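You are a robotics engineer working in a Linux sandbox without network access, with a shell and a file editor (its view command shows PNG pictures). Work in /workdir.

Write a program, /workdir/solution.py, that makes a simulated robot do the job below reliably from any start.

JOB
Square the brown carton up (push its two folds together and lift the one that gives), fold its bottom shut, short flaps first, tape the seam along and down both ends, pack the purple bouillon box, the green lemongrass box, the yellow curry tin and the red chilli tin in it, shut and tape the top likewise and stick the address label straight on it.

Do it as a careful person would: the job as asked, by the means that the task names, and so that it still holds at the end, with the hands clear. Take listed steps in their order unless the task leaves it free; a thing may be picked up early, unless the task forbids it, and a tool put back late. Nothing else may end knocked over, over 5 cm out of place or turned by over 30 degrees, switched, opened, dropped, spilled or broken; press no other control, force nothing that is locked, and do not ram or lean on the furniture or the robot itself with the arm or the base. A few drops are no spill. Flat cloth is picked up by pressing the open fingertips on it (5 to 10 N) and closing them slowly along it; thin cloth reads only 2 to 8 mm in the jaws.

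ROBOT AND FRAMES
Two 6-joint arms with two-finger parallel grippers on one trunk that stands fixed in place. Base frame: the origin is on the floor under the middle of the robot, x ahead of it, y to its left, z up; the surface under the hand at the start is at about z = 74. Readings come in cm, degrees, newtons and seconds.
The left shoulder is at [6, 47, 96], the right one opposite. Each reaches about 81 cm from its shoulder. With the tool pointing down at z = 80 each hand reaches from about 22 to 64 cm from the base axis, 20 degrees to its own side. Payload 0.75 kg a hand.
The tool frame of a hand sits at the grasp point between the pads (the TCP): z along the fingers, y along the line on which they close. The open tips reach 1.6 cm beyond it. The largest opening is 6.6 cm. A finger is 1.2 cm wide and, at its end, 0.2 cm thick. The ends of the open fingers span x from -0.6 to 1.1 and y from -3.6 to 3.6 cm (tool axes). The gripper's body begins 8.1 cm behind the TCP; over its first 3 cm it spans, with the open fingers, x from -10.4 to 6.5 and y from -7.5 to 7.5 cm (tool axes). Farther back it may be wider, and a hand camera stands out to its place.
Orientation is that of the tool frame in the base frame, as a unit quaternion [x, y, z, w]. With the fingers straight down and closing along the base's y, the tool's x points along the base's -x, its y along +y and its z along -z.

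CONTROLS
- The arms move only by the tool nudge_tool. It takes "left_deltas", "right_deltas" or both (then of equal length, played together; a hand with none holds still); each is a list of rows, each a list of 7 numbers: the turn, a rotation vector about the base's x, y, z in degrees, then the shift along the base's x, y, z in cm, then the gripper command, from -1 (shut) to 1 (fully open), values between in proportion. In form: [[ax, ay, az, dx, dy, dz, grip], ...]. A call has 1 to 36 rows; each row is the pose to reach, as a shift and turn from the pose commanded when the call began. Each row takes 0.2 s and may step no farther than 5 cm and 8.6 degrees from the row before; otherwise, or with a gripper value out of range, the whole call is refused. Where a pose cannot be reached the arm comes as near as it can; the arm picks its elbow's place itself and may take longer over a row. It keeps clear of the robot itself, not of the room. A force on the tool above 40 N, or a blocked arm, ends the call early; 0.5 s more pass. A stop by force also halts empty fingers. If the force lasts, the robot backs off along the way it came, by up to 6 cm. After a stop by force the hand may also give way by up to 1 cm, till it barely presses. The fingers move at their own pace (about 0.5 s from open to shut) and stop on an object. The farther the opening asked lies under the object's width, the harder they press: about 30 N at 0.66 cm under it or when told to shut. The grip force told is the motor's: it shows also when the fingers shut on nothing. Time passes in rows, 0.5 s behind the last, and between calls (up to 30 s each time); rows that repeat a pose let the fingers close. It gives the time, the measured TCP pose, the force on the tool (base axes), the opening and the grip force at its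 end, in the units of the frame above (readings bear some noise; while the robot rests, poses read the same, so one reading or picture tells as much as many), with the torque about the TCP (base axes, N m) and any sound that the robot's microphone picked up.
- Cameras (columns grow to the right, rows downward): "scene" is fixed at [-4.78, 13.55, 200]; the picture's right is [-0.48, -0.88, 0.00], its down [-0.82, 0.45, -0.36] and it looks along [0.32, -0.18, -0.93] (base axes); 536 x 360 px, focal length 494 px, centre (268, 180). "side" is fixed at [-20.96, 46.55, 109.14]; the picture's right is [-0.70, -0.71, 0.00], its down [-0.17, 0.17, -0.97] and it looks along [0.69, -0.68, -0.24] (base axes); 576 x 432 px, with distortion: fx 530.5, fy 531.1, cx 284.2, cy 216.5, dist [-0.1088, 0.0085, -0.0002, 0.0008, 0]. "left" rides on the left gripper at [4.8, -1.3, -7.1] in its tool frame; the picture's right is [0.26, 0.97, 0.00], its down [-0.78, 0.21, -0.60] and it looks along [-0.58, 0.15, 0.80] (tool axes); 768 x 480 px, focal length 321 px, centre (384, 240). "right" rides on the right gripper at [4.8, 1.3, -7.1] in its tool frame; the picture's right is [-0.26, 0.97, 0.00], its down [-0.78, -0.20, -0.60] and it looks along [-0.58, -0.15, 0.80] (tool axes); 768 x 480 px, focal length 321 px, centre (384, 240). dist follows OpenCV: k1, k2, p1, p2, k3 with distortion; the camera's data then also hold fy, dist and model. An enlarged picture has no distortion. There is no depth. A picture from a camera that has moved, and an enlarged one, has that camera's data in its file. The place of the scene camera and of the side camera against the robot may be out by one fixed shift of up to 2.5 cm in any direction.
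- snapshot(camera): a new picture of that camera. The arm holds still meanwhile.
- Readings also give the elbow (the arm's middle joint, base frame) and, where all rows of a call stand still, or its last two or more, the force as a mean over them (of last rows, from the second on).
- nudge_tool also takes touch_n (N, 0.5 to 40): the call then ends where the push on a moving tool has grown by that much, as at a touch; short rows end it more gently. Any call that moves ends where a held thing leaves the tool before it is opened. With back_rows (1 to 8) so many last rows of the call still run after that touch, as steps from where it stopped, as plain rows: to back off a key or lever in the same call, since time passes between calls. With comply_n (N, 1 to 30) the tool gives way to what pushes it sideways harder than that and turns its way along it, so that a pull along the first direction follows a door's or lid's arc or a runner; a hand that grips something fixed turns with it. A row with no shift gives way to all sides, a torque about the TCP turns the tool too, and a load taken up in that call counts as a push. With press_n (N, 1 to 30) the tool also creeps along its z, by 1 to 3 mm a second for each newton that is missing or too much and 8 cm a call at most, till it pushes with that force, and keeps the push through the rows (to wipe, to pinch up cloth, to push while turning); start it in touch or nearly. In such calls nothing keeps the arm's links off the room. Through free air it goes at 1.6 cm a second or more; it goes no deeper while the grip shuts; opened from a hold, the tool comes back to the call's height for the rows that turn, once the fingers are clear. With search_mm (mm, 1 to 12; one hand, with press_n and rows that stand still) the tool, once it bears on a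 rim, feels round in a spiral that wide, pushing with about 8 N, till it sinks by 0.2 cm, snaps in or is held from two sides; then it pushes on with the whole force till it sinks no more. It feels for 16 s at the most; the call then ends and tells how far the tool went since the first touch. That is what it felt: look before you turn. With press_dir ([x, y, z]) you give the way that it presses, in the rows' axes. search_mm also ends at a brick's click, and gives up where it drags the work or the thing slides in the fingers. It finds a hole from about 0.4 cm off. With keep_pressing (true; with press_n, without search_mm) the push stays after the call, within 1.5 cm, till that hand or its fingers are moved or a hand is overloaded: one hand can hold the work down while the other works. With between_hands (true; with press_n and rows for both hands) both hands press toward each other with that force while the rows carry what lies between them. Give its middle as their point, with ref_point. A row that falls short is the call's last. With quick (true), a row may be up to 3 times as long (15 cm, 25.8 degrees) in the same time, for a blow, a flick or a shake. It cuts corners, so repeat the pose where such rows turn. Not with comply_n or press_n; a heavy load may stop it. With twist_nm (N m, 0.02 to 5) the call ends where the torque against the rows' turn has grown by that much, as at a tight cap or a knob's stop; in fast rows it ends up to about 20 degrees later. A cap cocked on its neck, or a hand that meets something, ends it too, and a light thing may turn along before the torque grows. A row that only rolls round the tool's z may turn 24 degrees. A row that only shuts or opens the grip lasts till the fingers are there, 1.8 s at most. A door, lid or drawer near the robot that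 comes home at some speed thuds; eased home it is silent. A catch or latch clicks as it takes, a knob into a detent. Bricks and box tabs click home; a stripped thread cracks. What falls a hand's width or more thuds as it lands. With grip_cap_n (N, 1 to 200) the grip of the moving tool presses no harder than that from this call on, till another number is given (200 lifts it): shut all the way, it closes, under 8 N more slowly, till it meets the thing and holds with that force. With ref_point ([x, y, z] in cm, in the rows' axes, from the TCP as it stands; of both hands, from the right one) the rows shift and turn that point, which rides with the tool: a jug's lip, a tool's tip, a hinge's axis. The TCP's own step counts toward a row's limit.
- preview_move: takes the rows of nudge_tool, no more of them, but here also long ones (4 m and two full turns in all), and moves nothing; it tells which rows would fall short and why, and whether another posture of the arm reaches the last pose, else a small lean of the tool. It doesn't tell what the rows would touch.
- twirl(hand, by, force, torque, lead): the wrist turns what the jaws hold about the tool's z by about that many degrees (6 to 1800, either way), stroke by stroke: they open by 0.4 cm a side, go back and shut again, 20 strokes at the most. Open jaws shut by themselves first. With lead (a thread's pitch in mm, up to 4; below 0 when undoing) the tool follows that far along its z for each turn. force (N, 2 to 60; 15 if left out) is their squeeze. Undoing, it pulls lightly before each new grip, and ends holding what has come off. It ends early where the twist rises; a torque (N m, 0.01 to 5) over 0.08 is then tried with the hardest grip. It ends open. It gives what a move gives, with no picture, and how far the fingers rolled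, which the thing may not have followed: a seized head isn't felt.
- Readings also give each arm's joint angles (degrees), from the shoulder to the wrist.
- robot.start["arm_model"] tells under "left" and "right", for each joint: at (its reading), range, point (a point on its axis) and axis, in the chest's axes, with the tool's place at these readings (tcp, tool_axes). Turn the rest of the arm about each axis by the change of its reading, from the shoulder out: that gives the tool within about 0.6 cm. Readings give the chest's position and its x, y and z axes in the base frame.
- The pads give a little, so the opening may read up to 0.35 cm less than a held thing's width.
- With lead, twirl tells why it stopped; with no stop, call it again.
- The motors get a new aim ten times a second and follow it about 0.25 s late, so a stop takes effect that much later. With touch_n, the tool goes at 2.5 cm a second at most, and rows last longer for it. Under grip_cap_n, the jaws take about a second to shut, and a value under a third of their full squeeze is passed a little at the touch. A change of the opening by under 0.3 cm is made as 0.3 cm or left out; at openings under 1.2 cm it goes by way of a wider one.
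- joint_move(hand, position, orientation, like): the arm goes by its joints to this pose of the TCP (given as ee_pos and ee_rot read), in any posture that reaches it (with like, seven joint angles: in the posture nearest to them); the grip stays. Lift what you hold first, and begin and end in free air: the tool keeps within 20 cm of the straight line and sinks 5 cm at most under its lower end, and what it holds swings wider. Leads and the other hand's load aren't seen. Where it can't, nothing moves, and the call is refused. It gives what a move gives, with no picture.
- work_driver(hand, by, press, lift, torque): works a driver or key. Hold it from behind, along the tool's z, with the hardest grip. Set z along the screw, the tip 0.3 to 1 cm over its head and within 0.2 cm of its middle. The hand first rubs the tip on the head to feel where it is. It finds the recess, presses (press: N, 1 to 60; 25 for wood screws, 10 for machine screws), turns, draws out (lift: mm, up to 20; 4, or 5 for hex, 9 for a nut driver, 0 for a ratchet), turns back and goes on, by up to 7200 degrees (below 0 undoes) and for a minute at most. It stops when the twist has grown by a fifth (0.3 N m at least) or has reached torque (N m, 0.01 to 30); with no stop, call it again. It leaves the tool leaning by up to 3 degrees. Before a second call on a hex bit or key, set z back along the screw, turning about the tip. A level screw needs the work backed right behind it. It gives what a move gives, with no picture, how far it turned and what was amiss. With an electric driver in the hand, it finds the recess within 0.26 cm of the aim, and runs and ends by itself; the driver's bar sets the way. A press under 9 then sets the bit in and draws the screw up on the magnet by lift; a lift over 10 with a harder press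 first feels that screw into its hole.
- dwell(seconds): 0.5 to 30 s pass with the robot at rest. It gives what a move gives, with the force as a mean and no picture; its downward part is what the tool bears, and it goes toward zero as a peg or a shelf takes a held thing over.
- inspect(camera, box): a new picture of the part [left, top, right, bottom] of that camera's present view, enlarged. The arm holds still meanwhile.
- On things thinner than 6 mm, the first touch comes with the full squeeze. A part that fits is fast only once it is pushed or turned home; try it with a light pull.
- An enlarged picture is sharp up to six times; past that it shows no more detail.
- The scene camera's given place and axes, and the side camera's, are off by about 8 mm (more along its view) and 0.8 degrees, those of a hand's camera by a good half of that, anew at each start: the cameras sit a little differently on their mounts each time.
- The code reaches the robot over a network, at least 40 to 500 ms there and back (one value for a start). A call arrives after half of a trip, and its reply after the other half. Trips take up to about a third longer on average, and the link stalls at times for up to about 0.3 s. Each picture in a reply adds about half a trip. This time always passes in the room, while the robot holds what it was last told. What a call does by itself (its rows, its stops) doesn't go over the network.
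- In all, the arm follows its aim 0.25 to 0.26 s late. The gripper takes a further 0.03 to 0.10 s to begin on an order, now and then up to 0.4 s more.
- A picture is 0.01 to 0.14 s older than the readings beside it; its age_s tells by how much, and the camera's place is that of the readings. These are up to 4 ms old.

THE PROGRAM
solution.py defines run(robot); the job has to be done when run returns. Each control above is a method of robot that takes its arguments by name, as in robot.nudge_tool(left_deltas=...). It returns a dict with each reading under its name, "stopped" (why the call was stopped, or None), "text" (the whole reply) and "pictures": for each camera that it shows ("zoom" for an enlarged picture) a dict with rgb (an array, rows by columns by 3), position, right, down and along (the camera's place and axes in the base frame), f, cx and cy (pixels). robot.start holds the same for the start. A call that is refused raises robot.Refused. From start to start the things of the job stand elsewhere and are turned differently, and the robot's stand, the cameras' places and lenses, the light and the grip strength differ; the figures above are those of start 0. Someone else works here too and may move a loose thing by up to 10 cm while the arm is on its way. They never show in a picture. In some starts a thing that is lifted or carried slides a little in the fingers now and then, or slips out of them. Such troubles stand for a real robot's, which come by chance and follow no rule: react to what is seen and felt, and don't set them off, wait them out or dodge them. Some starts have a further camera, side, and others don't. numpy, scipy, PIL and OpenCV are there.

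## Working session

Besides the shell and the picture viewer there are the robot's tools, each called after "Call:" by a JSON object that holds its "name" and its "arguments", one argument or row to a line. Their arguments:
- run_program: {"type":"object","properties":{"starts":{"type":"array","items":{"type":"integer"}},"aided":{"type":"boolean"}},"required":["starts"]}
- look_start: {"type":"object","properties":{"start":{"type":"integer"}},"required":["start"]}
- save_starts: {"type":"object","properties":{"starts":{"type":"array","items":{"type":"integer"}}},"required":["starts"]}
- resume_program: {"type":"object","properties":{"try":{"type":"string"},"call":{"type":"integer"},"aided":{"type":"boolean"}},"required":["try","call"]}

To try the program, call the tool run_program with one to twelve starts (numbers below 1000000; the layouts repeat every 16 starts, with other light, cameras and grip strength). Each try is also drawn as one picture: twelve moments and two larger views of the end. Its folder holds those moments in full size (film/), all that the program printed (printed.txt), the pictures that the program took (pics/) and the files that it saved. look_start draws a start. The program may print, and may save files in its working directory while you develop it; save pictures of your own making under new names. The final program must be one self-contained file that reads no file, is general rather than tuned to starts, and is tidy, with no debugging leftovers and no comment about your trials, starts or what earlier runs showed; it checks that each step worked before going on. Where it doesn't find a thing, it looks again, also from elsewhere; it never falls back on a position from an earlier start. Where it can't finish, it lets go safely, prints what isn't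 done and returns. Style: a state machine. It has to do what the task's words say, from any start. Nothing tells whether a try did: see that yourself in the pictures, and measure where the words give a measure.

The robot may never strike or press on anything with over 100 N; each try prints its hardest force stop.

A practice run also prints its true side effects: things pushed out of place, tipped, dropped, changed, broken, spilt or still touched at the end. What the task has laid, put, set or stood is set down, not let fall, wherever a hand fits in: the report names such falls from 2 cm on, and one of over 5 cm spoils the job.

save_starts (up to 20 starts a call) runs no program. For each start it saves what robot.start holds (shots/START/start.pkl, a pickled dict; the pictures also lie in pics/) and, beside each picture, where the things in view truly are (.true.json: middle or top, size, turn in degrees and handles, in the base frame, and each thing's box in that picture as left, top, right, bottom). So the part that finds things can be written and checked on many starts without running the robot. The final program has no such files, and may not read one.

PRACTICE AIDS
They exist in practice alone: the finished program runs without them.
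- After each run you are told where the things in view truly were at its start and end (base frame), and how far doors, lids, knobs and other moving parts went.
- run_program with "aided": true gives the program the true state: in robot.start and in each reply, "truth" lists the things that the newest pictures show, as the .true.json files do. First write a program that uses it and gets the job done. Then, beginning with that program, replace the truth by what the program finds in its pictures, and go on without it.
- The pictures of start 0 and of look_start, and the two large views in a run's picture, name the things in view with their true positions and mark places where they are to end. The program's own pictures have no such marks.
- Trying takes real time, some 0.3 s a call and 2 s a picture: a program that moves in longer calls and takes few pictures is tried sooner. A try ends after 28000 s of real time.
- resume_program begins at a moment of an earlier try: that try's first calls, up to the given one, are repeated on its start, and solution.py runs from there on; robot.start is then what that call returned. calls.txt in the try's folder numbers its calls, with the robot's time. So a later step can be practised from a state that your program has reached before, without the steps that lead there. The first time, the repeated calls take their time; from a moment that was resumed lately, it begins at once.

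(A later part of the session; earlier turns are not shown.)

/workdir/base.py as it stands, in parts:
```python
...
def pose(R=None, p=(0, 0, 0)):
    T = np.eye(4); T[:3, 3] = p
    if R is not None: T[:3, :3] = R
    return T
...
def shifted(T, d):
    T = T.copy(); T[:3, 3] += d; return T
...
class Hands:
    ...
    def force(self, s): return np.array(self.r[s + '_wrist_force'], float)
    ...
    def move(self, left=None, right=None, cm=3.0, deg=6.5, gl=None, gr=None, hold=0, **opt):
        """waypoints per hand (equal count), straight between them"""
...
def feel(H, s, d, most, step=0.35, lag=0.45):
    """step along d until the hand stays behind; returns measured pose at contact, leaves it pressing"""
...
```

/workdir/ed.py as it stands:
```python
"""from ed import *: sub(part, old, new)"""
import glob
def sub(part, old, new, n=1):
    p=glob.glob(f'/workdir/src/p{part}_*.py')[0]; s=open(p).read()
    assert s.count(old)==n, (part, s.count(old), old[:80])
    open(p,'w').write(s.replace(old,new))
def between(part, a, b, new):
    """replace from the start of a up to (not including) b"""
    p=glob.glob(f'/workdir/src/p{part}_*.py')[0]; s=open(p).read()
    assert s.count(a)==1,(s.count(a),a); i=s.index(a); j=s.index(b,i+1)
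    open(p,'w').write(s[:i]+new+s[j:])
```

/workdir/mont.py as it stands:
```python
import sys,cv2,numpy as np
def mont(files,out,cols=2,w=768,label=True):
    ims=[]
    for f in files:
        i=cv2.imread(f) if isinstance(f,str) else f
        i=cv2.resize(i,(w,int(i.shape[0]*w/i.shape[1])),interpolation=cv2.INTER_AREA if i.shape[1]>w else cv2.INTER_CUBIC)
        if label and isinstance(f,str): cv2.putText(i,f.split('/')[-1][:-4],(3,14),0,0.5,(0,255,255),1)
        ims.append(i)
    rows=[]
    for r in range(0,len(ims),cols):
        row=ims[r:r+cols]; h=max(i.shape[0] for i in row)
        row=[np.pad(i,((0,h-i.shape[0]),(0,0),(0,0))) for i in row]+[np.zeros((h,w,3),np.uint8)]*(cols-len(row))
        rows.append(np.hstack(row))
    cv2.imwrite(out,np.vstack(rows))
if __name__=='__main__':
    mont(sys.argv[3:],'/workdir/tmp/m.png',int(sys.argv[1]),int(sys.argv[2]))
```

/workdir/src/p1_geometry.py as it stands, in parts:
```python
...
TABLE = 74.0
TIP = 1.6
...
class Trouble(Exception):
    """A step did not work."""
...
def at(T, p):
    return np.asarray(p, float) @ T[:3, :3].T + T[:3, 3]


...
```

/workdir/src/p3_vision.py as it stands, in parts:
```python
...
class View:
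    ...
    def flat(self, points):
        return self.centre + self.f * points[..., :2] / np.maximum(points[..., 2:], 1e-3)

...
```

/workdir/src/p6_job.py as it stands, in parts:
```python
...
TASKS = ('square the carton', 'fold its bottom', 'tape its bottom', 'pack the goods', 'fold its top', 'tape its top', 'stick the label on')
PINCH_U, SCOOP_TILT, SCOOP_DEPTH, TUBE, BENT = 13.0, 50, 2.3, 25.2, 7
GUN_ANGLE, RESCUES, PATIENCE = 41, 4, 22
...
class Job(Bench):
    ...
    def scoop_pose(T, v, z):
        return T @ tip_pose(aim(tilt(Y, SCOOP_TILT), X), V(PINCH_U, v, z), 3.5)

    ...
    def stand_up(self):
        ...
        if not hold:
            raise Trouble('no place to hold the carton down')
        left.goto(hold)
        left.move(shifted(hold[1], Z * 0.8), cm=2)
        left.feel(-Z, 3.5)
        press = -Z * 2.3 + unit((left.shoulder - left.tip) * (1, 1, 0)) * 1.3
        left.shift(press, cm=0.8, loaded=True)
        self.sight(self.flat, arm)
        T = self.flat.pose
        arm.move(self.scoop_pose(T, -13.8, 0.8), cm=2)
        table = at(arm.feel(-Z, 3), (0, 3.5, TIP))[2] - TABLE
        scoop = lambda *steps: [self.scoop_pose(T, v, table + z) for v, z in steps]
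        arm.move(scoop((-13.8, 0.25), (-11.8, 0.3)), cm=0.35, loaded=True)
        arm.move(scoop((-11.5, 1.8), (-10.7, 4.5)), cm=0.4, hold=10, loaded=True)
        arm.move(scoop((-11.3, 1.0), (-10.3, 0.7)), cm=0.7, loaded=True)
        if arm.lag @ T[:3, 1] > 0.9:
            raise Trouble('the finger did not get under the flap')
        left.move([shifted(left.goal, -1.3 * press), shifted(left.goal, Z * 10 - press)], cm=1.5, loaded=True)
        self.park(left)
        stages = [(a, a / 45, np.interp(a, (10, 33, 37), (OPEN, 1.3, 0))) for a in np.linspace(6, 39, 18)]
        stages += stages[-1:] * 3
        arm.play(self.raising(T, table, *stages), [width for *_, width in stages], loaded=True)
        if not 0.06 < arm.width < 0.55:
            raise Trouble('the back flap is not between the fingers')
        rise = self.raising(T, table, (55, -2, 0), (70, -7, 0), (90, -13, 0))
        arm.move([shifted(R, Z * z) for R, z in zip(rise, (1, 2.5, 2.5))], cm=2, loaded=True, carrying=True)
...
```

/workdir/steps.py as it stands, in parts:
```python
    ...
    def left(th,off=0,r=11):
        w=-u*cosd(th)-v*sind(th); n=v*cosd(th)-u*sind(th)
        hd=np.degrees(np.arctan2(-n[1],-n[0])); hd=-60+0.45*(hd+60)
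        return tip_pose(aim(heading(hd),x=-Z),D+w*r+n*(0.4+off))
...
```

```bash
cd /workdir && python3 - <<'EOF'
from ed import *
between(6,'''        T = self.flat.pose
        arm.move(self.scoop_pose(T, -13.8, 0.8), cm=2)''','''        left.move([shifted(left.goal, -1.3 * press)''','''        arm.move(self.scoop_pose(self.flat.pose, -13.8, 0.8), cm=2)
        table = at(arm.feel(-Z, 3), (0, 3.5, TIP))[2] - TABLE
        scoop = lambda *steps: [self.scoop_pose(T, v, table + z) for v, z in steps]
        for farther in (0, 0.4, 0.8):
            T = self.flat.pose @ pose(p=Y * farther)
            arm.move(scoop((-13.8, 4.5) if farther else (-13.8, 0.25), (-13.8, 0.25), (-11.8, 0.3)), cm=0.35, loaded=True)
            arm.move(scoop((-11.5, 1.8), (-10.7, 4.5)), cm=0.4, hold=10, loaded=True)
            if -arm.force[2] > FLAP_LOAD:
                break
        arm.move(scoop((-11.3, 1.0), (-10.3, 0.7)), cm=0.7, loaded=True)
        if arm.lag @ T[:3, 1] > 0.9 or arm.force[2] > 14:
            raise Trouble('the finger did not get under the flap')
''')
sub(6,'''arm.move(scoop((-13.8, 4.5) if farther else (-13.8, 0.25), (-13.8, 0.25), (-11.8, 0.3)), cm=0.35, loaded=True)''','''arm.move(scoop((-14.2, 4.5)) * (farther > 0) + scoop((-13.8 - farther, 0.25), (-11.8, 0.3)), cm=0.35, loaded=True)''')
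sub(6,"PINCH_U, SCOOP_TILT, SCOOP_DEPTH, TUBE, BENT = 13.0, 50, 2.3, 25.2, 7","PINCH_U, SCOOP_TILT, SCOOP_DEPTH, TUBE, BENT, FLAP_LOAD = 13.0, 50, 2.3, 25.2, 7, 6.8")
EOF
awk '/^!! pack/{p=1} p' runs/139_start116/log.txt | awk '/^== return_gun/{p=1} p' | grep -v 'snaps\|inspe\|truth front' | cut -c1-200 | sed 's/| tin[^|]*//' | head -70; ls runs/139_start116/*trouble_scene*
```

```text
== return_gun at call 724 t 1214 cpu 49
725 1216s park:1063<return_gun:1915 joint L0 tip[52.3 40.8 115.9] q[-0 -9 93 23 50 7]
726 1218s park:1063<return_gun:1915 joint L0 tip[33 69.2 104.7] q[-41 -24 120 3 51 2]
727 1226s lay_gun:1906<return_gun:1917 nudge R36 tip[43.6 -42.1 115 ] lag[0.1 -0 0.4] a1 F[-6 -1 -8] w2.20
728 1229s lay_gun:1906<return_gun:1917 nudge R22 tip[43.9 -44.1 115.2] lag[-0.5 -0.5 -16.8] a45 F[-1 -1 -1] w0.00 | heard: thud STOP stopped in row 10 (right hand): the held thing left the tool; the c
    return_gun:1917 lay_gun:1906 move:329 move:441 play:422
!! return_gun: stopped in row 10 (right hand): the held thing left the tool; the commanded pose is now the measured one
732 1232s clear:1326<let_go:1334 nudge R2 tip[43.7 -44.1 115.5] lag[0.2 0 -0.3] a1 F[10 1 8] w2.51
733 1234s clear:1326<let_go:1334 nudge L2 tip[32.9 69.1 104.6] lag[-0 0 -0] a0 F[-1 -2 -2] w6.59
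734 1236s park:1063<let_go:1334 joint R0 tip[32.6 -69.5 104.6] q[-40 -24 119 -0 52 -3]
== find_gun at call 734 t 1236 cpu 49
    fit 736_144 red share 0.42 n 49 x[35.6 -44.8 20.1] sd 0.11 
    fit 737_145 red share 0.48 n 40 x[18.1 -47.3 -173.5] sd 0.14 
    fit 738_146 card share 0.85 n 233 x[40.8 -12.3 -43.9 92.4 90. 90. 90. 90. 89.9 90. 89.9 89.9] sd 0.03
739 1244s rescue_gun:1974<find_gun:1933 nudge R1 tip[32.4 -69.3 104.6] lag[0.1 -0.1 -0 ] a0 F[3 -4 -1] w5.00
740 1247s rescue_gun:1975<find_gun:1933 joint R0 tip[30.6 -45.9 82 ] q[3 11 126 -1 62 162]
    fit 741_147 red share 0.11 n 9 x[18.1 -47.6 -174.5] sd 0.66 | gun [35.7, -45.1, 76.7] 23.0 t175
    fit 742_148 red share 0.27 n 43 x[18.1 -47.3 -173.7] sd 0.14 | gun [35.7, -45.1, 76.7] 23.0 t175
    find_gun:1933 rescue_gun:1976 sight:1109
!! find_gun: the tape gun is not where it was
746 1251s clear:1326<let_go:1334 nudge R2 tip[30.5 -45.8 82 ] lag[0.1 -0.1 -0.1] a0 F[7 1 -3] w6.59
747 1254s clear:1329<let_go:1334 nudge R8 tip[31.8 -45.6 91.8] lag[0.2 -0.1 -0.1] a0 F[0 1 -5] w6.59
748 1255s clear:1326<let_go:1334 nudge L2 tip[33 69.1 104.9] lag[0 0 -0] a0 F[-1 -1 -3] w6.59
749 1258s park:1063<let_go:1334 joint R0 tip[32.5 -69.4 104.5] q[-40 -24 120 -0 52 -3]
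== find_gun at call 749 t 1258 cpu 53
    fit 751_149 red share 0.57 n 67 x[35.8 -45. 19.8] sd 0.11 
    fit 752_150 card share 0.85 n 233 x[40.8 -12.3 -43.8 92.4 90. 90. 90. 90. 89.9 90. 89.9 89.9] sd 0.03
753 1262s rescue_gun:1974<find_gun:1933 nudge R1 tip[32.5 -69.3 104.5] lag[0 -0.1 -0 ] a0 F[3 -3 2] w5.00
754 1264s rescue_gun:1975<find_gun:1933 joint R0 tip[22.4 -48 82.4] q[3 -2 144 -6 57 -11]
    fit 755_151 red share 0.83 n 74 x[35.6 -45.1 21.7] sd 0.09 | gun [35.7, -45.1, 76.7] 23.0 t175
756 1267s rescue_gun:1978<find_gun:1933 nudge R6 tip[22.1 -48.5 75.4] lag[-0.1 -0.1 -0 ] a0 F[2 -0 3] w5.00
757 1268s rescue_gun:1979<find_gun:1933 nudge R2 tip[22 -48.5 75.4] lag[0 -0.1 0 ] a0 F[4 1 1] w2.19
758 1273s rescue_gun:1983<find_gun:1933 nudge R36 tip[26.4 -47.4 100.2] lag[16.8 4.6 15.3] a57 F[0 -1 -0] w0.00 STOP stopped in row 14 (right hand): the held thing left the tool; the commanded pose is
    find_gun:1933 rescue_gun:1983 move:329 move:441 play:422
!! find_gun: stopped in row 14 (right hand): the held thing left the tool; the commanded pose is now the measured one
762 1282s let_go:1334 nudge R36 tip[48.7 -42.3 99.2] lag[0 -0 -0.4] a0 F[8 0 -1] w0.00
763 1287s let_go:1334 nudge R23 tip[33.4 -49.2 80.8] lag[-1.3 -0.6 -5.3] a5 F[0 0 3] w0.00 STOP stopped in row 21 (right hand): the force on the tool passed its limit at 40 N (the readings are from af
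!! while letting go: stopped in row 21 (right hand): the force on the tool passed its limit at 40 N (the readings are from after the stop); the commanded pose is now the measured one
764 1289s clear:1326<let_go:1334 nudge R2 tip[33.6 -49.2 81.1] lag[-0.2 0.1 -0.3] a1 F[7 -0 -3] w2.51
765 1291s clear:1329<let_go:1334 nudge R8 tip[33.7 -49 91.1] lag[0.2 -0.1 -0.3] a1 F[-1 -0 -5] w2.51
766 1292s clear:1326<let_go:1334 nudge L2 tip[33.1 69.2 105.2] lag[-0 -0 -0] a0 F[-3 -3 -3] w6.59
767 1296s park:1063<let_go:1334 joint R0 tip[32.3 -69.2 103.9] q[-40 -24 121 -0 52 -3]
== find_gun at call 767 t 1296 cpu 54
    fit 769_152 red share 0.47 n 54 x[31.9 -46.5 27.2] sd 0.09 
    fit 770_153 red share 0.77 n 59 x[29. -43.1 43.3] sd 0.16 
    fit 771_154 card share 0.87 n 242 x[40.8 -12.3 -43.9 92.5 90. 90. 90. 90. 89.9 90. 89.9 89.9] sd 0.03
    find_gun:1933 rescue_gun:1973
!! find_gun: no way to get at the fallen gun
775 1302s clear:1326<let_go:1334 nudge R2 tip[32.2 -69.1 103.8] lag[0.1 -0.1 0 ] a0 F[4 -3 1] w5.00
776 1304s clear:1326<let_go:1334 nudge L2 tip[33.1 69.4 105.4] lag[-0 -0.1 -0.1] a0 F[1 1 1] w6.59
== find_gun at call 776 t 1304 cpu 56
    fit 778_155 red share 0.48 n 56 x[31.9 -46.4 27.2] sd 0.09 
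    fit 779_156 red share 0.78 n 60 x[29. -43.1 43.1] sd 0.17 
    fit 780_157 card share 0.87 n 234 x[40.8 -12.3 -43.8 92.4 90. 90. 90. 90. 89.9 90. 89.9 89.9] sd 0.03
    find_gun:1933 rescue_gun:1973
!! find_gun no way to get at the fallen gun
stopped
end t 1304 cpu 58
runs/139_start116/f403_trouble_scene.jpg
runs/139_start116/f729_trouble_scene.jpg
runs/139_start116/f743_trouble_scene.jpg
runs/139_start116/f759_trouble_scene.jpg
runs/139_start116/f772_trouble_scene.jpg
runs/139_start116/f781_trouble_scene.jpg
```

```bash
cd /workdir && R=runs/139_start116; python3 mont.py 3 430 $R/f736_144_0.jpg $R/f737_145_0.jpg $R/f751_149_0.jpg $R/f759_trouble_scene.jpg $R/f769_152_0.jpg $R/f770_153_0.jpg; sed -n 110,203p src/p3_vision.py
```

```text
    """After how many steps outward the colour ends, whether it does so against a free background,
    and whether the starting point is hidden."""
    w, rows = max(3, reach // 5), np.arange(len(uv))
    line = uv[:, None] + step[:, None] * np.arange(-reach - w - 1, reach + w + 2)[:, None]
    dark = sample(dark, line)
    colour, shade = (np.cumsum(np.pad(x, ((0, 0), (1, 0))), axis=1) for x in (sample(tint, line), dark))
    drop = (2 * colour[:, w:-w] - colour[:, :-2 * w] - colour[:, 2 * w:]) / w
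    blocked = shade[:, 2 * w:] - shade[:, w:-w] > 0.4 * w
    offset = np.arange(drop.shape[1]) - reach - 1.5
    i = np.argmax((drop * ~blocked * np.exp(-0.5 * (offset / reach) ** 2))[:, 1:-1], axis=1) + 1
    a, b, c = drop[rows, i - 1], drop[rows, i], drop[rows, i + 1]
    good = (b > 0.33) & (b >= a) & (b >= c) & ~blocked[rows, i] & (dark[rows, i + 2 * w] < 0.5)
    return offset[i] + 0.5 * (a - c) / np.minimum(a - 2 * b + c, -1e-3), good, dark[:, reach + w - 2:reach + w + 6].max(1) > 0.5


class Fit:
    """Fits the silhouette of model(x), a list of convex solids, to a colour in some views.

    spread holds the prior deviations, or the covariance, of x; reach is how far the rim is sought, in mm.
    share is the part of the visible rim that was found, count the number of its points."""

    def __init__(self, views, colour, model, start, spread, reach, tolerance=2.5):
        start, spread = np.array(start, float), np.asarray(spread, float)
        self.x, self.cov = start.copy(), spread if spread.ndim == 2 else np.diag(spread ** 2)
        self.share, self.count, prior = 0.0, 0, np.linalg.inv(self.cov)
        images = [(view, view.tint(colour), view.hidden(colour)) for view in views]
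        reaches = [reach] + [int(max(5, reach * 0.62 ** k)) for k in range(int(np.log(max(reach, 5) / 5) / 0.478) + 3)]
        for reach in reaches:
            variants = [np.array(model(self.x + d)) for d in np.vstack([0 * start, 0.01 * np.eye(len(start))])]
            parts = [p for p in (self.measure(*image, variants, reach) for image in images) if p]
            if not parts:
                self.share, self.count = 0.0, 0
                return
            J, found, good, hidden = map(np.concatenate, zip(*parts))
            step = np.zeros(len(start))
            for scale in (1.0, 0.6, 0.4, 0.3):
                weight = good / (1 + ((found - J @ step) / (scale * reach)) ** 2) ** 2 / max(2.0, reach / 3) ** 2
                self.cov = np.linalg.inv(J.T * weight @ J + prior)
                step = self.cov @ (J.T * weight @ found + prior @ (start - self.x))
            self.x += step
            hit = good & (np.abs(found - J @ step) < tolerance)
            self.count, self.share = int(hit.sum()), hit.sum() / max(1, (hit | ~hidden).sum())

    @staticmethod
    def measure(view, tint, dark, variants, reach):
        """Per rim point: its motion with each parameter and its distance to the edge (mm), and find_edges' flags."""
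        rim = view.rim(view.local(variants[0]))
        if rim is None:
            return None
        which, W, uv, normal, scale = rim
        stride = np.maximum(scale, 0.9)
        found, good, hidden = find_edges(tint, dark, uv, normal * stride[:, None], reach)
        across = np.array([np.sum(view.pixel(np.einsum('nk,nkj->nj', W, S[which])) * normal, 1) for S in variants])
        return ((across[1:] - across[0]) / 0.01 / scale).T, found * stride / scale, good, hidden


def search(view, colour, solids, level, region, yaws, around=None):
    """Slide the solids' footprint over a level; gives its best contrast, x, y and yaw in the region (x0, x1, y0, y1)."""
    k = 3.0
    r = int(k * (max(np.linalg.norm(S[:, :2], axis=1).max() for S in list(solids) + (around or [])) + 2))
    xs, ys = (np.arange(lo * k - r, hi * k + r) / k for lo, hi in (region[:2], region[2:]))
    image = sample(view.tint(colour), view.pixel(np.stack(np.meshgrid(xs, ys, [level]), -1)[:, :, 0]))

    def footprint(shapes, yaw):
        mask = np.zeros((2 * r + 1, 2 * r + 1), np.uint8)
        for S in shapes:
            cv2.fillConvexPoly(mask, cv2.convexHull(np.round((S @ turn(Z, yaw).T)[:, :2] * k + r).astype(np.int32)), 1)
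        return mask

    best = []
    for yaw in yaws:
        inside = footprint(solids, yaw)
        ring = (footprint(around, yaw) if around else cv2.dilate(inside, cv2.getStructuringElement(cv2.MORPH_ELLIPSE, (11, 11)))) & (1 - inside)
        score = cv2.matchTemplate(image, (inside / inside.sum() - ring / ring.sum()).astype(np.float32), cv2.TM_CCORR)
        row, column = np.unravel_index(score.argmax(), score.shape)
        best.append((float(score.max()), xs[column + r], ys[row + r], yaw))
    return max(best)


def likeliest(views, colour, model, options):
    """The option whose silhouette covers the most of a colour and the least of anything else."""
    images = [((view.tint(colour) - 0.45) * (1 - view.hidden(colour)))[::2, ::2] for view in views]

    def score(x):
        solids, total = model(x), 0.0
        for view, evidence in zip(views, images):
            cover = np.zeros(evidence.shape, np.uint8)
            for uv, _ in view.outlines(view.local(solids)).values():
                cv2.fillConvexPoly(cover, np.round(uv * 4).astype(np.int32), 1, cv2.LINE_8, 3)
            total += float(np.sum(evidence * cover))
        return total
    return max(options, key=score)
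```

View /workdir/tmp/m.png

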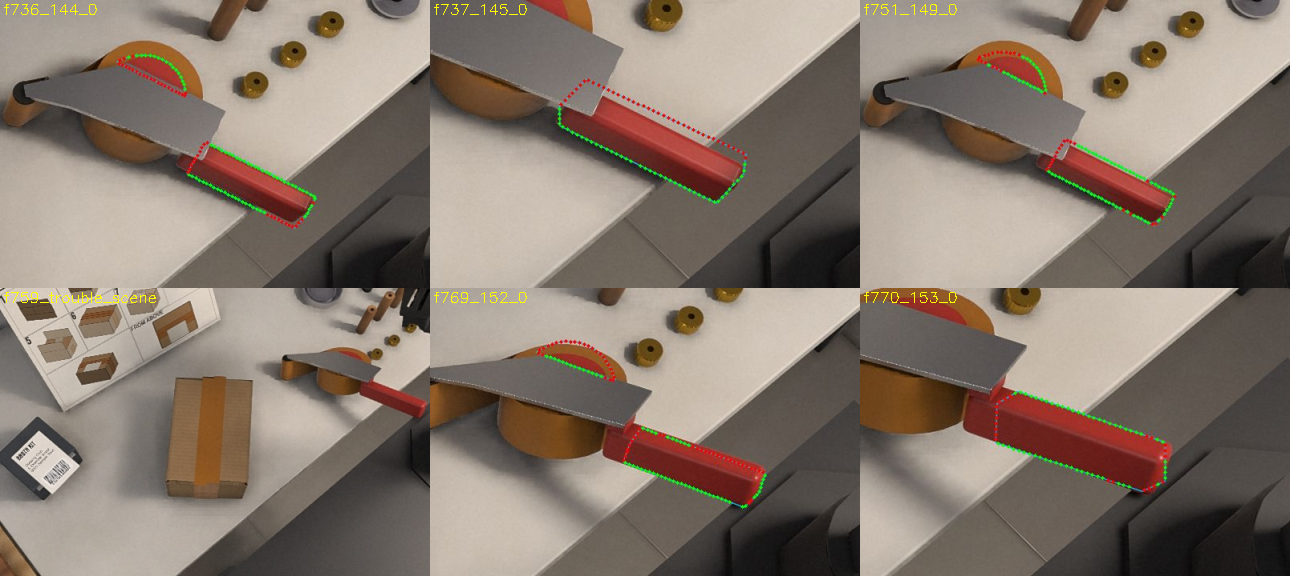

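```bash
cd /workdir && grep -H 'STOP.*left the tool' runs/*/log.txt | grep -v ' take:' | sed 's/runs.//; s/.log.txt//; s/STOP stopped in//; s/(.* hand).*//; s/lag\[[^]]*\]//' | cut -c1-150; grep -H 'left the tool' runs/*/printed.txt | grep -v ':pack' | sed 's/runs.//; s/.printed.txt//' | cut -c1-60 | awk '{k=$1; if(!(k in s)){s[k]=1; print}}' | grep '^13[26]'; echo; grep -H 'STOP.*left the tool' runs/*/log.txt | grep -c ' take:'; grep -h ' take:.* nudge [LR]4 ' runs/1*/log.txt | grep -c 'take:1206'; cat src/p2_arms.py | sed -n '/def move(self, \(path\|poses\|goal\)/,/def feel/p' | head -60
```

```text
078_start21:315 449s fetch_gun:1594 nudge R36 tip[33.7 -49.2 87.6]  a150 F[0 0 0] w0.00  row 5 
093_start38:169 229s short_flaps:1536 nudge L28 tip[31.6 -9.1 86.9]  a1 F[-2 3 2] w2.46  row 26 
093_start39:290 380s short_flaps:1536 nudge L28 tip[32.3 -8.6 88.2]  a2 F[2 -2 1] w2.53  row 25 
093_start39:291 383s short_flaps:1536 nudge L10 tip[32.5 -8.8 89 ]  a3 F[-0 -2 2] w2.53  row 7 
093_start39:292 385s short_flaps:1536 nudge L10 tip[32.6 -8.6 89.2]  a3 F[1 0 2] w2.51  row 8 
093_start39:316 426s short_flaps:1536 nudge L28 tip[32.7 -9.1 87.7]  a1 F[-1 -1 2] w2.44  row 25 
093_start39:317 429s short_flaps:1536 nudge L8 tip[33.1 -9.4 88.3]  a2 F[0 -0 -0] w2.35  row 6 
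093_start39:318 431s short_flaps:1536 nudge L8 tip[33.1 -9.2 88.6]  a3 F[0 -0 -0] w2.35  row 6 
093_start39:389 536s fetch_gun:1632 nudge R36 tip[36.6 -52.5 86.2]  a136 F[2 -0 1] w0.00  row 4 
100_start33:210 310s short_flaps:1551 nudge L4 tip[32.1 -8.6 87.7]  a1 F[-4 6 -2] w2.38  row 4 
100_start33:214 316s short_flaps:1551 nudge L4 tip[32.2 -8.6 87.6]  a1 F[0 0 -0] w2.36  row 3 
100_start40:325 524s lay_gun:1743<return_gun:1753 nudge R21 tip[46.2 -36 78.8]  a4 F[3 -1 1] w0.00  row 21 
100_start46:524 904s set_down:1164<pack:1865 joint L0 tip[41.2 17.3 86 ] q[37 26 89 8 64 2] STOP stopped 
100_start47:501 779s short_flaps:1546 nudge R25 tip[48.4 -22.4 79 ]  a1 F[-4 -1 1] w2.35  row 24 
105_start50:176 238s short_flaps:1577 nudge L4 tip[31.1 -9.1 87.5]  a1 F[-1 0 -0] w2.34  row 2 
105_start50:732 995s short_flaps:1572 nudge L28 tip[34.2 -7.1 79.7]  a0 F[-4 10 -1] w2.27  row 25 
105_start51:569 1100s short_flaps:1572 nudge L28 tip[34.8 -7 80.2]  a2 F[0 -2 2] w2.46  row 25 
105_start51:570 1102s short_flaps:1572 nudge L8 tip[35 -6.9 80.8]  a2 F[-1 0 -0] w2.35  row 7 
105_start51:571 1105s short_flaps:1572 nudge L8 tip[35 -7 81.1]  a2 F[1 -4 -2] w2.35  row 8 
105_start51:574 1110s short_flaps:1577 nudge L4 tip[34.9 -6.9 80.8]  a2 F[-0 0 2] w2.27  row 2 
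105_start53:204 300s short_flaps:1572 nudge L28 tip[33.2 -9.5 87.2]  a1 F[-1 3 0] w2.45  row 27 
105_start53:211 311s short_flaps:1577 nudge L4 tip[33.5 -9.3 87.8]  a1 F[2 -3 0] w2.38  row 3 
105_start56:563 859s short_flaps:1577 nudge L4 tip[34.7 -7.2 80.2]  a2 F[0 1 2] w2.43  row 2 
105_start59:223 335s short_flaps:1577 nudge L4 tip[31.5 -8.9 87.6]  a1 F[-1 4 -2] w2.35  row 2 
105_start59:227 342s short_flaps:1577 nudge L4 tip[31.5 -8.8 87.5]  a1 F[2 -5 1] w2.23  row 2 
105_start61:336 580s short_flaps:1577 nudge L4 tip[32.9 -9.8 91.5]  a6 F[-0 1 2] w2.45  row 2 
105_start61:485 891s fetch_gun:1677 nudge R36 tip[43.5 -52.5 115.8]  a43 F[6 -1 5] w0.00 | heard: thud  row 31 
105_start63:171 302s short_flaps:1577 nudge R4 tip[48.1 -20.3 87.8]  a2 F[-2 -1 -1] w2.25  row 2 
105_start63:175 309s short_flaps:1577 nudge R4 tip[48.2 -20.5 87.7]  a2 F[1 0 -0] w2.27  row 2 
116_start64:701 1063s short_flaps:1579 nudge L28 tip[33.9 -6.2 80 ]  a1 F[-0 1 0] w2.35  row 26 
116_start65:202 330s short_flaps:1584 nudge L4 tip[30 -9.4 87.6]  a1 F[0 -2 1] w2.29  row 2 
116_start69:217 296s short_flaps:1579 nudge L28 tip[31.1 -9.9 87 ]  a1 F[3 -7 2] w2.38  row 25 
116_start69:218 298s short_flaps:1579 nudge L6 tip[31.2 -9.8 87.2]  a1 F[3 -6 3] w2.31  row 5 
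116_start70:576 912s short_flaps:1579 nudge L28 tip[33.5 -6.6 80.4]  a2 F[0 2 0] w2.44  row 25 
116_start70:577 914s short_flaps:1579 nudge L8 tip[33.7 -6.6 80.8]  a2 F[-1 3 1] w2.50  row 5 
116_start70:578 916s short_flaps:1579 nudge L8 tip[33.9 -6.8 81.3]  a3 F[-3 8 -0] w2.54  row 5 
116_start76:201 294s short_flaps:1584 nudge L4 tip[32.1 -10 87.5]  a1 F[-0 0 -0] w2.27  row 1 
116_start77:230 331s short_flaps:1584 nudge L4 tip[30.8 -9.2 87.7]  a1 F[4 -4 1] w2.18  row 4 
116_start79:640 1087s lay_gun:1803<return_gun:1814 nudge R36 tip[44.2 -46.2 115.1]  a0 F[2 -1 2] w0.00 | heard: thud  row 36 
127_start79:657 1098s experiment:2062 nudge R9 tip[44.3 -46.3 115 ]  a24 F[2 0 2] w0.00 M[-13 0 0] | heard: thud  row 5 
129_start73:192 273s short_flaps:1596 nudge L28 tip[32 -9.4 87.9]  a2 F[3 -4 2] w2.46  row 25 
129_start73:193 275s short_flaps:1596 nudge L9 tip[32.2 -9.3 88.7]  a2 F[2 -4 3] w2.46  row 6 
129_start73:194 277s short_flaps:1596 nudge L9 tip[32.2 -9.3 88.8]  a3 F[1 -3 2] w2.43  row 6 
129_start75:580 747s short_flaps:1596 nudge L28 tip[33.9 -7.5 80.2]  a1 F[1 -2 2] w2.48  row 25 
129_start75:581 749s short_flaps:1596 nudge L8 tip[33.7 -7.5 80.7]  a1 F[0 -0 -1] w2.35  row 6 
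129_start75:582 751s short_flaps:1596 nudge L8 tip[33.7 -7.8 81.1]  a2 F[3 -4 2] w2.45  row 6 
129_start80:267 370s short_flaps:1596 nudge L28 tip[32.3 -8.8 87.7]  a2 F[2 -3 1] w2.32  row 26 
129_start80:268 372s short_flaps:1596 nudge L8 tip[32.4 -8.7 88.1]  a2 F[1 -2 1] w2.40  row 5 
129_start80:269 374s short_flaps:1596 nudge L8 tip[32.4 -8.7 88.4]  a2 F[1 -2 -0] w2.28  row 5 
129_start80:275 382s short_flaps:1601 nudge L4 tip[32.3 -8.7 88.2]  a2 F[-1 1 2] w2.38  row 2 
129_start82:185 255s short_flaps:1596 nudge L28 tip[31.9 -8.1 86.8]  a1 F[-2 4 0] w2.45  row 25 
129_start82:716 1014s stick_label:2044 nudge R21 tip[51.4 -19.7 92.6]  a1 F[3 1 -0] w0.00  row 1 
129_start83:578 775s short_flaps:1601 nudge L4 tip[34.2 -5.5 80 ]  a1 F[2 -6 2] w2.42  row 2 
129_start84:407 568s set_down:1191<pack:1963 joint L0 tip[29.4 15.7 83 ] q[48 28 94 10 74 -65] STOP stopped 
129_start84:692 885s short_flaps:1596 nudge L28 tip[34.2 -6.3 79.9]  a1 F[0 -0 1] w2.38  row 25 
129_start84:696 891s short_flaps:1601 nudge L4 tip[34.2 -6.2 80.4]  a1 F[2 -5 -1] w2.30  row 3 
133_start76:201 295s short_flaps:1649 nudge L4 tip[32.1 -9.9 87.4]  a1 F[-4 8 -1] w2.21  row 3 
133_start77:228 328s short_flaps:1649 nudge L4 tip[30.6 -9.6 87.8]  a1 F[2 -3 -0] w2.29  row 2 
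133_start89:190 269s short_flaps:1644 nudge L28 tip[33 -8.1 88.2]  a2 F[-2 4 1] w2.33  row 26 
133_start89:191 271s short_flaps:1644 nudge L10 tip[33 -8.3 89.1]  a3 F[0 -2 0] w2.18  row 7 
133_start89:192 273s short_flaps:1644 nudge L10 tip[33.1 -8.3 89.1]  a3 F[4 -9 3] w2.19  row 7 
133_start89:198 282s short_flaps:1649 nudge L4 tip[33 -8 88.4]  a2 F[2 -4 3] w2.40  row 3 
133_start89:242 348s roll:1798<tape:1841 nudge R6 tip[58.5 -27.9 107 ]  a1 F[4 0 2] w0.00 M[-19 12 9] | heard: thud  row 6 
133_start91:702 970s short_flaps:1649 nudge L4 tip[34.5 -6.7 80.5]  a2 F[0 0 2] w2.42  row 2 
133_start91:706 975s short_flaps:1649 nudge L4 tip[34.7 -6.5 80.5]  a1 F[-1 2 3] w2.34  row 3 
134_start89:195 268s short_flaps:1660 nudge R25 tip[48.2 -21.5 87.1]  a0 F[1 0 1] w2.36  row 23 
135_start89:185 260s short_flaps:1665 nudge L4 tip[31.4 -9.3 87.5]  a1 F[-2 3 -0] w2.36  row 4 
139_start109:257 367s short_flaps:1663 nudge L28 tip[31.7 -8.4 87.9]  a2 F[2 -3 1] w2.27  row 26 
139_start109:258 369s short_flaps:1663 nudge L9 tip[31.8 -8.5 88.7]  a2 F[-4 5 -2] w2.27  row 6 
139_start109:262 375s short_flaps:1668 nudge L4 tip[32 -8.5 88.7]  a2 F[2 -2 -2] w2.34  row 3 
139_start109:720 1064s short_flaps:1668 nudge L4 tip[33.1 -7.9 80.3]  a1 F[0 -1 -1] w2.27  row 2 
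139_start111:376 530s set_down:1222<pack:2100 nudge L6 tip[32.1 10.4 77.1]  a1 F[-2 1 2] w2.95  row 5 
139_start112:650 859s fetch_gun:1771 nudge R36 tip[45.5 -55 87.4]  a119 F[1 -0 0] w0.00  row 5 
139_start113:576 762s short_flaps:1668 nudge L4 tip[34.8 -6.4 80.4]  a1 F[1 -0 0] w2.37  row 4 
139_start113:577 763s short_flaps:1668 nudge L4 tip[34.7 -6.3 80.3]  a2 F[-3 7 -1] w2.33  row 1 
139_start114:176 233s short_flaps:1668 nudge L4 tip[32.3 -9.6 88.1]  a1 F[2 -4 0] w2.42  row 4 
139_start116:728 1229s lay_gun:1906<return_gun:1917 nudge R22 tip[43.9 -44.1 115.2]  a45 F[-1 -1 -1] w0.00 | heard: thud  row 10 
139_start116:758 1273s rescue_gun:1983<find_gun:1933 nudge R36 tip[26.4 -47.4 100.2]  a57 F[0 -1 -0] w0.00  row 14 
132_start89:return_gun: stopped in row 10 (right hand): the 
136_start107:return_gun: stopped in row 5 (right hand): the 

14
117
    def move(self, path, jaws=None, **how):
        self.hands.move({self: path}, {} if jaws is None else {self: jaws}, **how)

    def shift(self, d, **how):
        self.move(shifted(self.goal, d), **how)

    def grip(self, jaws, hold=1, **how):
        self.move(self.goal, jaws, hold=hold, loaded=True, **how)

    def settle(self, T, times=2):
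        """Correct the goal until the hand truly stands at T."""
        for _ in range(times):
            error = T[:3, 3] - self.pose[:3, 3]
            if norm(error) > 0.12:
                self.shift(0.8 * error, loaded=True)

    def feel(self, d, most, step=0.35):
    def move(self, goals, jaws=None, cm=3.0, deg=6.5, hold=1, **how):
        """Straight through each hand's waypoints, all hands in step."""
        goals = {arm: [arm.goal] + (g if isinstance(g, list) else [g]) for arm, g in goals.items()}
        for arm in jaws or {}:
            goals.setdefault(arm, [arm.goal, arm.goal])
        paths = {arm: [] for arm in goals}
        for i in range(max(map(len, goals.values())) - 1):
            legs = {arm: (g[min(i, len(g) - 1)], g[min(i + 1, len(g) - 1)]) for arm, g in goals.items()}
            n = max(steps_between(A, B, cm, deg) for A, B in legs.values())
            for arm, (A, B) in legs.items():
                paths[arm] += [blend(A, B, (k + 1) / n) for k in range(n)]
        self.play({arm: path + path[-1:] * hold for arm, path in paths.items()}, jaws, **how)

    def blocks(self, skip=()):
        return [b for name, blocks in self.obstacles.items() if name not in skip for b in blocks]

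    def room(self, arm, q, blocks=None, width=None):
        """Clearance of a posture from the furniture, the arm's own base and the blocks (by default all things)."""
        points, radii = arm.body(q, width)
        things = FURNITURE + (self.blocks() if blocks is None else blocks)
        return min((distance(things, points) - radii).min(), distance(arm.base, points[radii == 0]).min())

    def allows(self, arm, path, blocks=None, width=None, room=0.35):
        """Whether an arm can follow a path and has room at its waypoints."""
        if max(norm(T[:3, 3] - HAND * T[:3, 2] - arm.shoulder) for T in path) > UPPER_ARM + FOREARM - 1:
            return False
        margin, q = arm.plan(path)
        return margin > 4 and all(self.room(arm, x, blocks, width) > room for x in arm.track(path, q))

    def route(self, arm, b, detour, want=3.0):
        """Joint waypoints to the posture b that keep clear of everything, the other arm included."""
        other = self.left if arm is self.right else self.right
        peer, peer_radii = (x[::2] for x in other.body(other.q))
        a, rng = arm.q, self.rng

        def room(q):
            points, radii = arm.body(q)
            apart = np.linalg.norm(points[::2, None] - peer, axis=2) - radii[::2, None] - peer_radii
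            return min(self.room(arm, q), apart.min() - 2)

        def clear(p, q, room_p, room_q):
            A, B = arm.forward(p)[:3, 3], arm.forward(q)[:3, 3]
            n = int(np.abs((q - p) * (1, 1, 1, 0.4, 0.5, 0.3)).max() / 3) + 2
```

```bash
cd /workdir && ls && wc -l src/*.py && grep -n "    def \|^def \|^class " src/p6_job.py
```

```text
__pycache__
base.py
build.py
devhook.py
dry.py
ed.py
eyes.py
flip.py
layout.py
lg.py
lib.py
mont.py
pics
pnp.py
runs
shots
solution.py
src
start0
steps.py
tl.sh
tmp
tw.sh
xl.sh
   165 src/p1_geometry.py
   340 src/p2_arms.py
   276 src/p3_vision.py
   255 src/p4_things.py
   244 src/p5_bench.py
   943 src/p6_job.py
  2223 total
11:class Job(Bench):
18:    def __init__(self, robot):
23:    def run(self, state='survey'):
41:    def let_go(self):
43:        def clear(arm):
60:    def survey(self):
72:    def calibrate(self):
96:    def take_stock(self):
108:    def scoop_pose(T, v, z):
112:    def raising(T, table, *stages):
117:    def scoop_path(self, T):
120:    def holding_down(self, T, blocks):
130:    def sweep(self, place):
138:    def in_the_way(self, blocks):
141:    def scoop_place(self):
174:    def make_room(self):
204:    def stand_up(self):
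250:    def square(self):
259:        def post(angle, off=0.0):
287:    def pinch_flap(self, arm, k, x, leans, goal=None, angles=()):
304:    def slide_box(self, goal):
315:    def carry_box(self, goal):
319:        def path(arm, lean, camera):
336:    def centre_box(self):
342:    def short_flaps(self):
406:    def long_flaps(self):
412:        def front(a, off=0.1):
416:        def back(p, roll, width):
457:    def check_shut(self):
465:    def gun_lift(self, home):
477:    def fetch_gun(self):
498:    def hang_gun(self):
518:    def with_gun(self, x, z, lean, push=0.0):
524:    def see_gun(self, swivels=(0, -3, 3)):
537:    def roll(self, *waypoints, borne=False, cm=0.6, deg=3):
544:    def hear(self, sound, otherwise):
548:    def dab(self, x, z, lean, push):
557:    def stick(self, x, levels, lean, pushes):
579:    def tape(self):
615:    def gun_bed(self):
619:    def lay_gun(self):
637:    def return_gun(self):
643:    def find_gun(self):
661:    def rescue_gun(self, gun):
667:        def approach(roll, x, twist, lean, camera):
672:        def path(flip, hold, short, skew, round_about):
685:        def free(way, *parts):
714:    def check_tape(self):
733:    def hold_shut(self):
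749:    def turn_over(self):
754:        def clasp(arm, middle, line, roll, pitch, press):
760:        def legs(way):
779:    def open_top(self):
803:    def packing_path(self, good, K, facing, roll):
814:    def pack(self):
829:        def worth(how):
855:    def floor_for(self, good):
858:    def find_inside(self, good, arm, glance=False):
877:    def clear_of_box(self, path):
892:    def stick_label(self):
930:    def check_label(self):
942:def run(robot):
```

```bash
cd /workdir && cat ed.py && cat build.py && cat tl.sh && cat tmp/withfix.sh && cat tmp/fixture.py
```

```text
"""from ed import *: sub(part, old, new)"""
import glob
def sub(part, old, new, n=1):
    p=glob.glob(f'/workdir/src/p{part}_*.py')[0]; s=open(p).read()
    assert s.count(old)==n, (part, s.count(old), old[:80])
    open(p,'w').write(s.replace(old,new))
def between(part, a, b, new):
    """replace from the start of a up to (not including) b"""
    p=glob.glob(f'/workdir/src/p{part}_*.py')[0]; s=open(p).read()
    assert s.count(a)==1,(s.count(a),a); i=s.index(a); j=s.index(b,i+1)
    open(p,'w').write(s[:i]+new+s[j:])
"""python3 build.py [final | key=value ...]"""
import sys,glob,re
src=''.join(open(f).read() for f in sorted(glob.glob('/workdir/src/p*.py')))
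if sys.argv[1:]!=['final']:
    DEV={}
    for a in sys.argv[1:]:
        k,v=a.split('=',1)
        try: DEV[k]=eval(v) if k!='fix' else v
        except (NameError,SyntaxError): DEV[k]=v
    job=src[src.index('class Job(Bench)'):]
    states=sorted(n for n in set(re.findall(r"'(\w+)'",job)) if f'    def {n}(self):' in job)
    extra=open(f'/workdir/tmp/{DEV["x"]}.py').read()+'\nJob.experiment=experiment\n' if 'x' in DEV else ''
    if extra: states.append('experiment'); DEV['then']='experiment'
    src+='\n'+extra+f'\n\nDEV = {DEV!r}\nDEV_STATES = {states!r}\n'+open('/workdir/devhook.py').read()
    print(DEV,len(states),'states')
compile(src,'solution.py','exec'); open('/workdir/solution.py','w').write(src)
import runpy,os; os.chdir('/workdir/tmp'); runpy.run_path('/workdir/solution.py')
#!/bin/bash
# compact log of a run with probes
python3 lg.py $1 ${2:-0} ${3:-9999} | sed 's/truth front.*mid/mid/; s/truth front.*read/mid read/; s/roll:[0-9]*<//; s/] [a-z0-9 ]* read\[/] read[/' | awk '/^      mid/{printf " %s", $0; next}{printf "\n%s", $0}' | tr -s ' ' | cut -c1-${4:-215}; echo
#!/bin/bash
cd /workdir; python3 build.py "$@"; python3 - <<'PY'
s=open('solution.py').read(); assert s.count('\n\nDEV = ')==1
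open('solution.py','w').write(s.replace('\n\nDEV = ','\n'+open(''+__import__('os').environ.get('FIX','tmp/fixture.py')+'').read()+'\n\nDEV = '))
PY
python3 -c "import ast;ast.parse(open('/workdir/solution.py').read())"

# ---- test fixture (development only): let the gun go once, at one of several places on its way
_lay, _tape = Job.lay_gun, Job.tape
def lay_gun(self):
    if not hasattr(self, 'dropped') and self.right.width > 1.4:
        self.dropped, arm, home = True, self.right, self.gun_home
        k = int(self.label.place[1] * 10) % 4
        over = [self.with_gun(-11, 4, 25), self.with_gun(0, 4, 0), self.with_gun(14, 4, 0)]
        arm.move(over + self.gun_lift(home)[-2:2:-1][:k + 1], deg=8, loaded=True, carrying=True)
        arm.grip(OPEN, hold=8)
        raise Trouble(f'TEST DROP {k}')
    self.dropped = True
    _lay(self)
def tape(self):
    if not hasattr(self, 'dropped') and int(self.label.place[0] * 10) % 2 and self.label.place[0] < 99:
        self.dropped, self.put_back = True, None
        self.roll((15.2, 0, 0), cm=1.5, deg=4)
        self.right.grip(OPEN, hold=8)
        raise Trouble('TEST DROP at the right wall')
    return _tape(self)
Job.lay_gun, Job.tape = lay_gun, tape
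```

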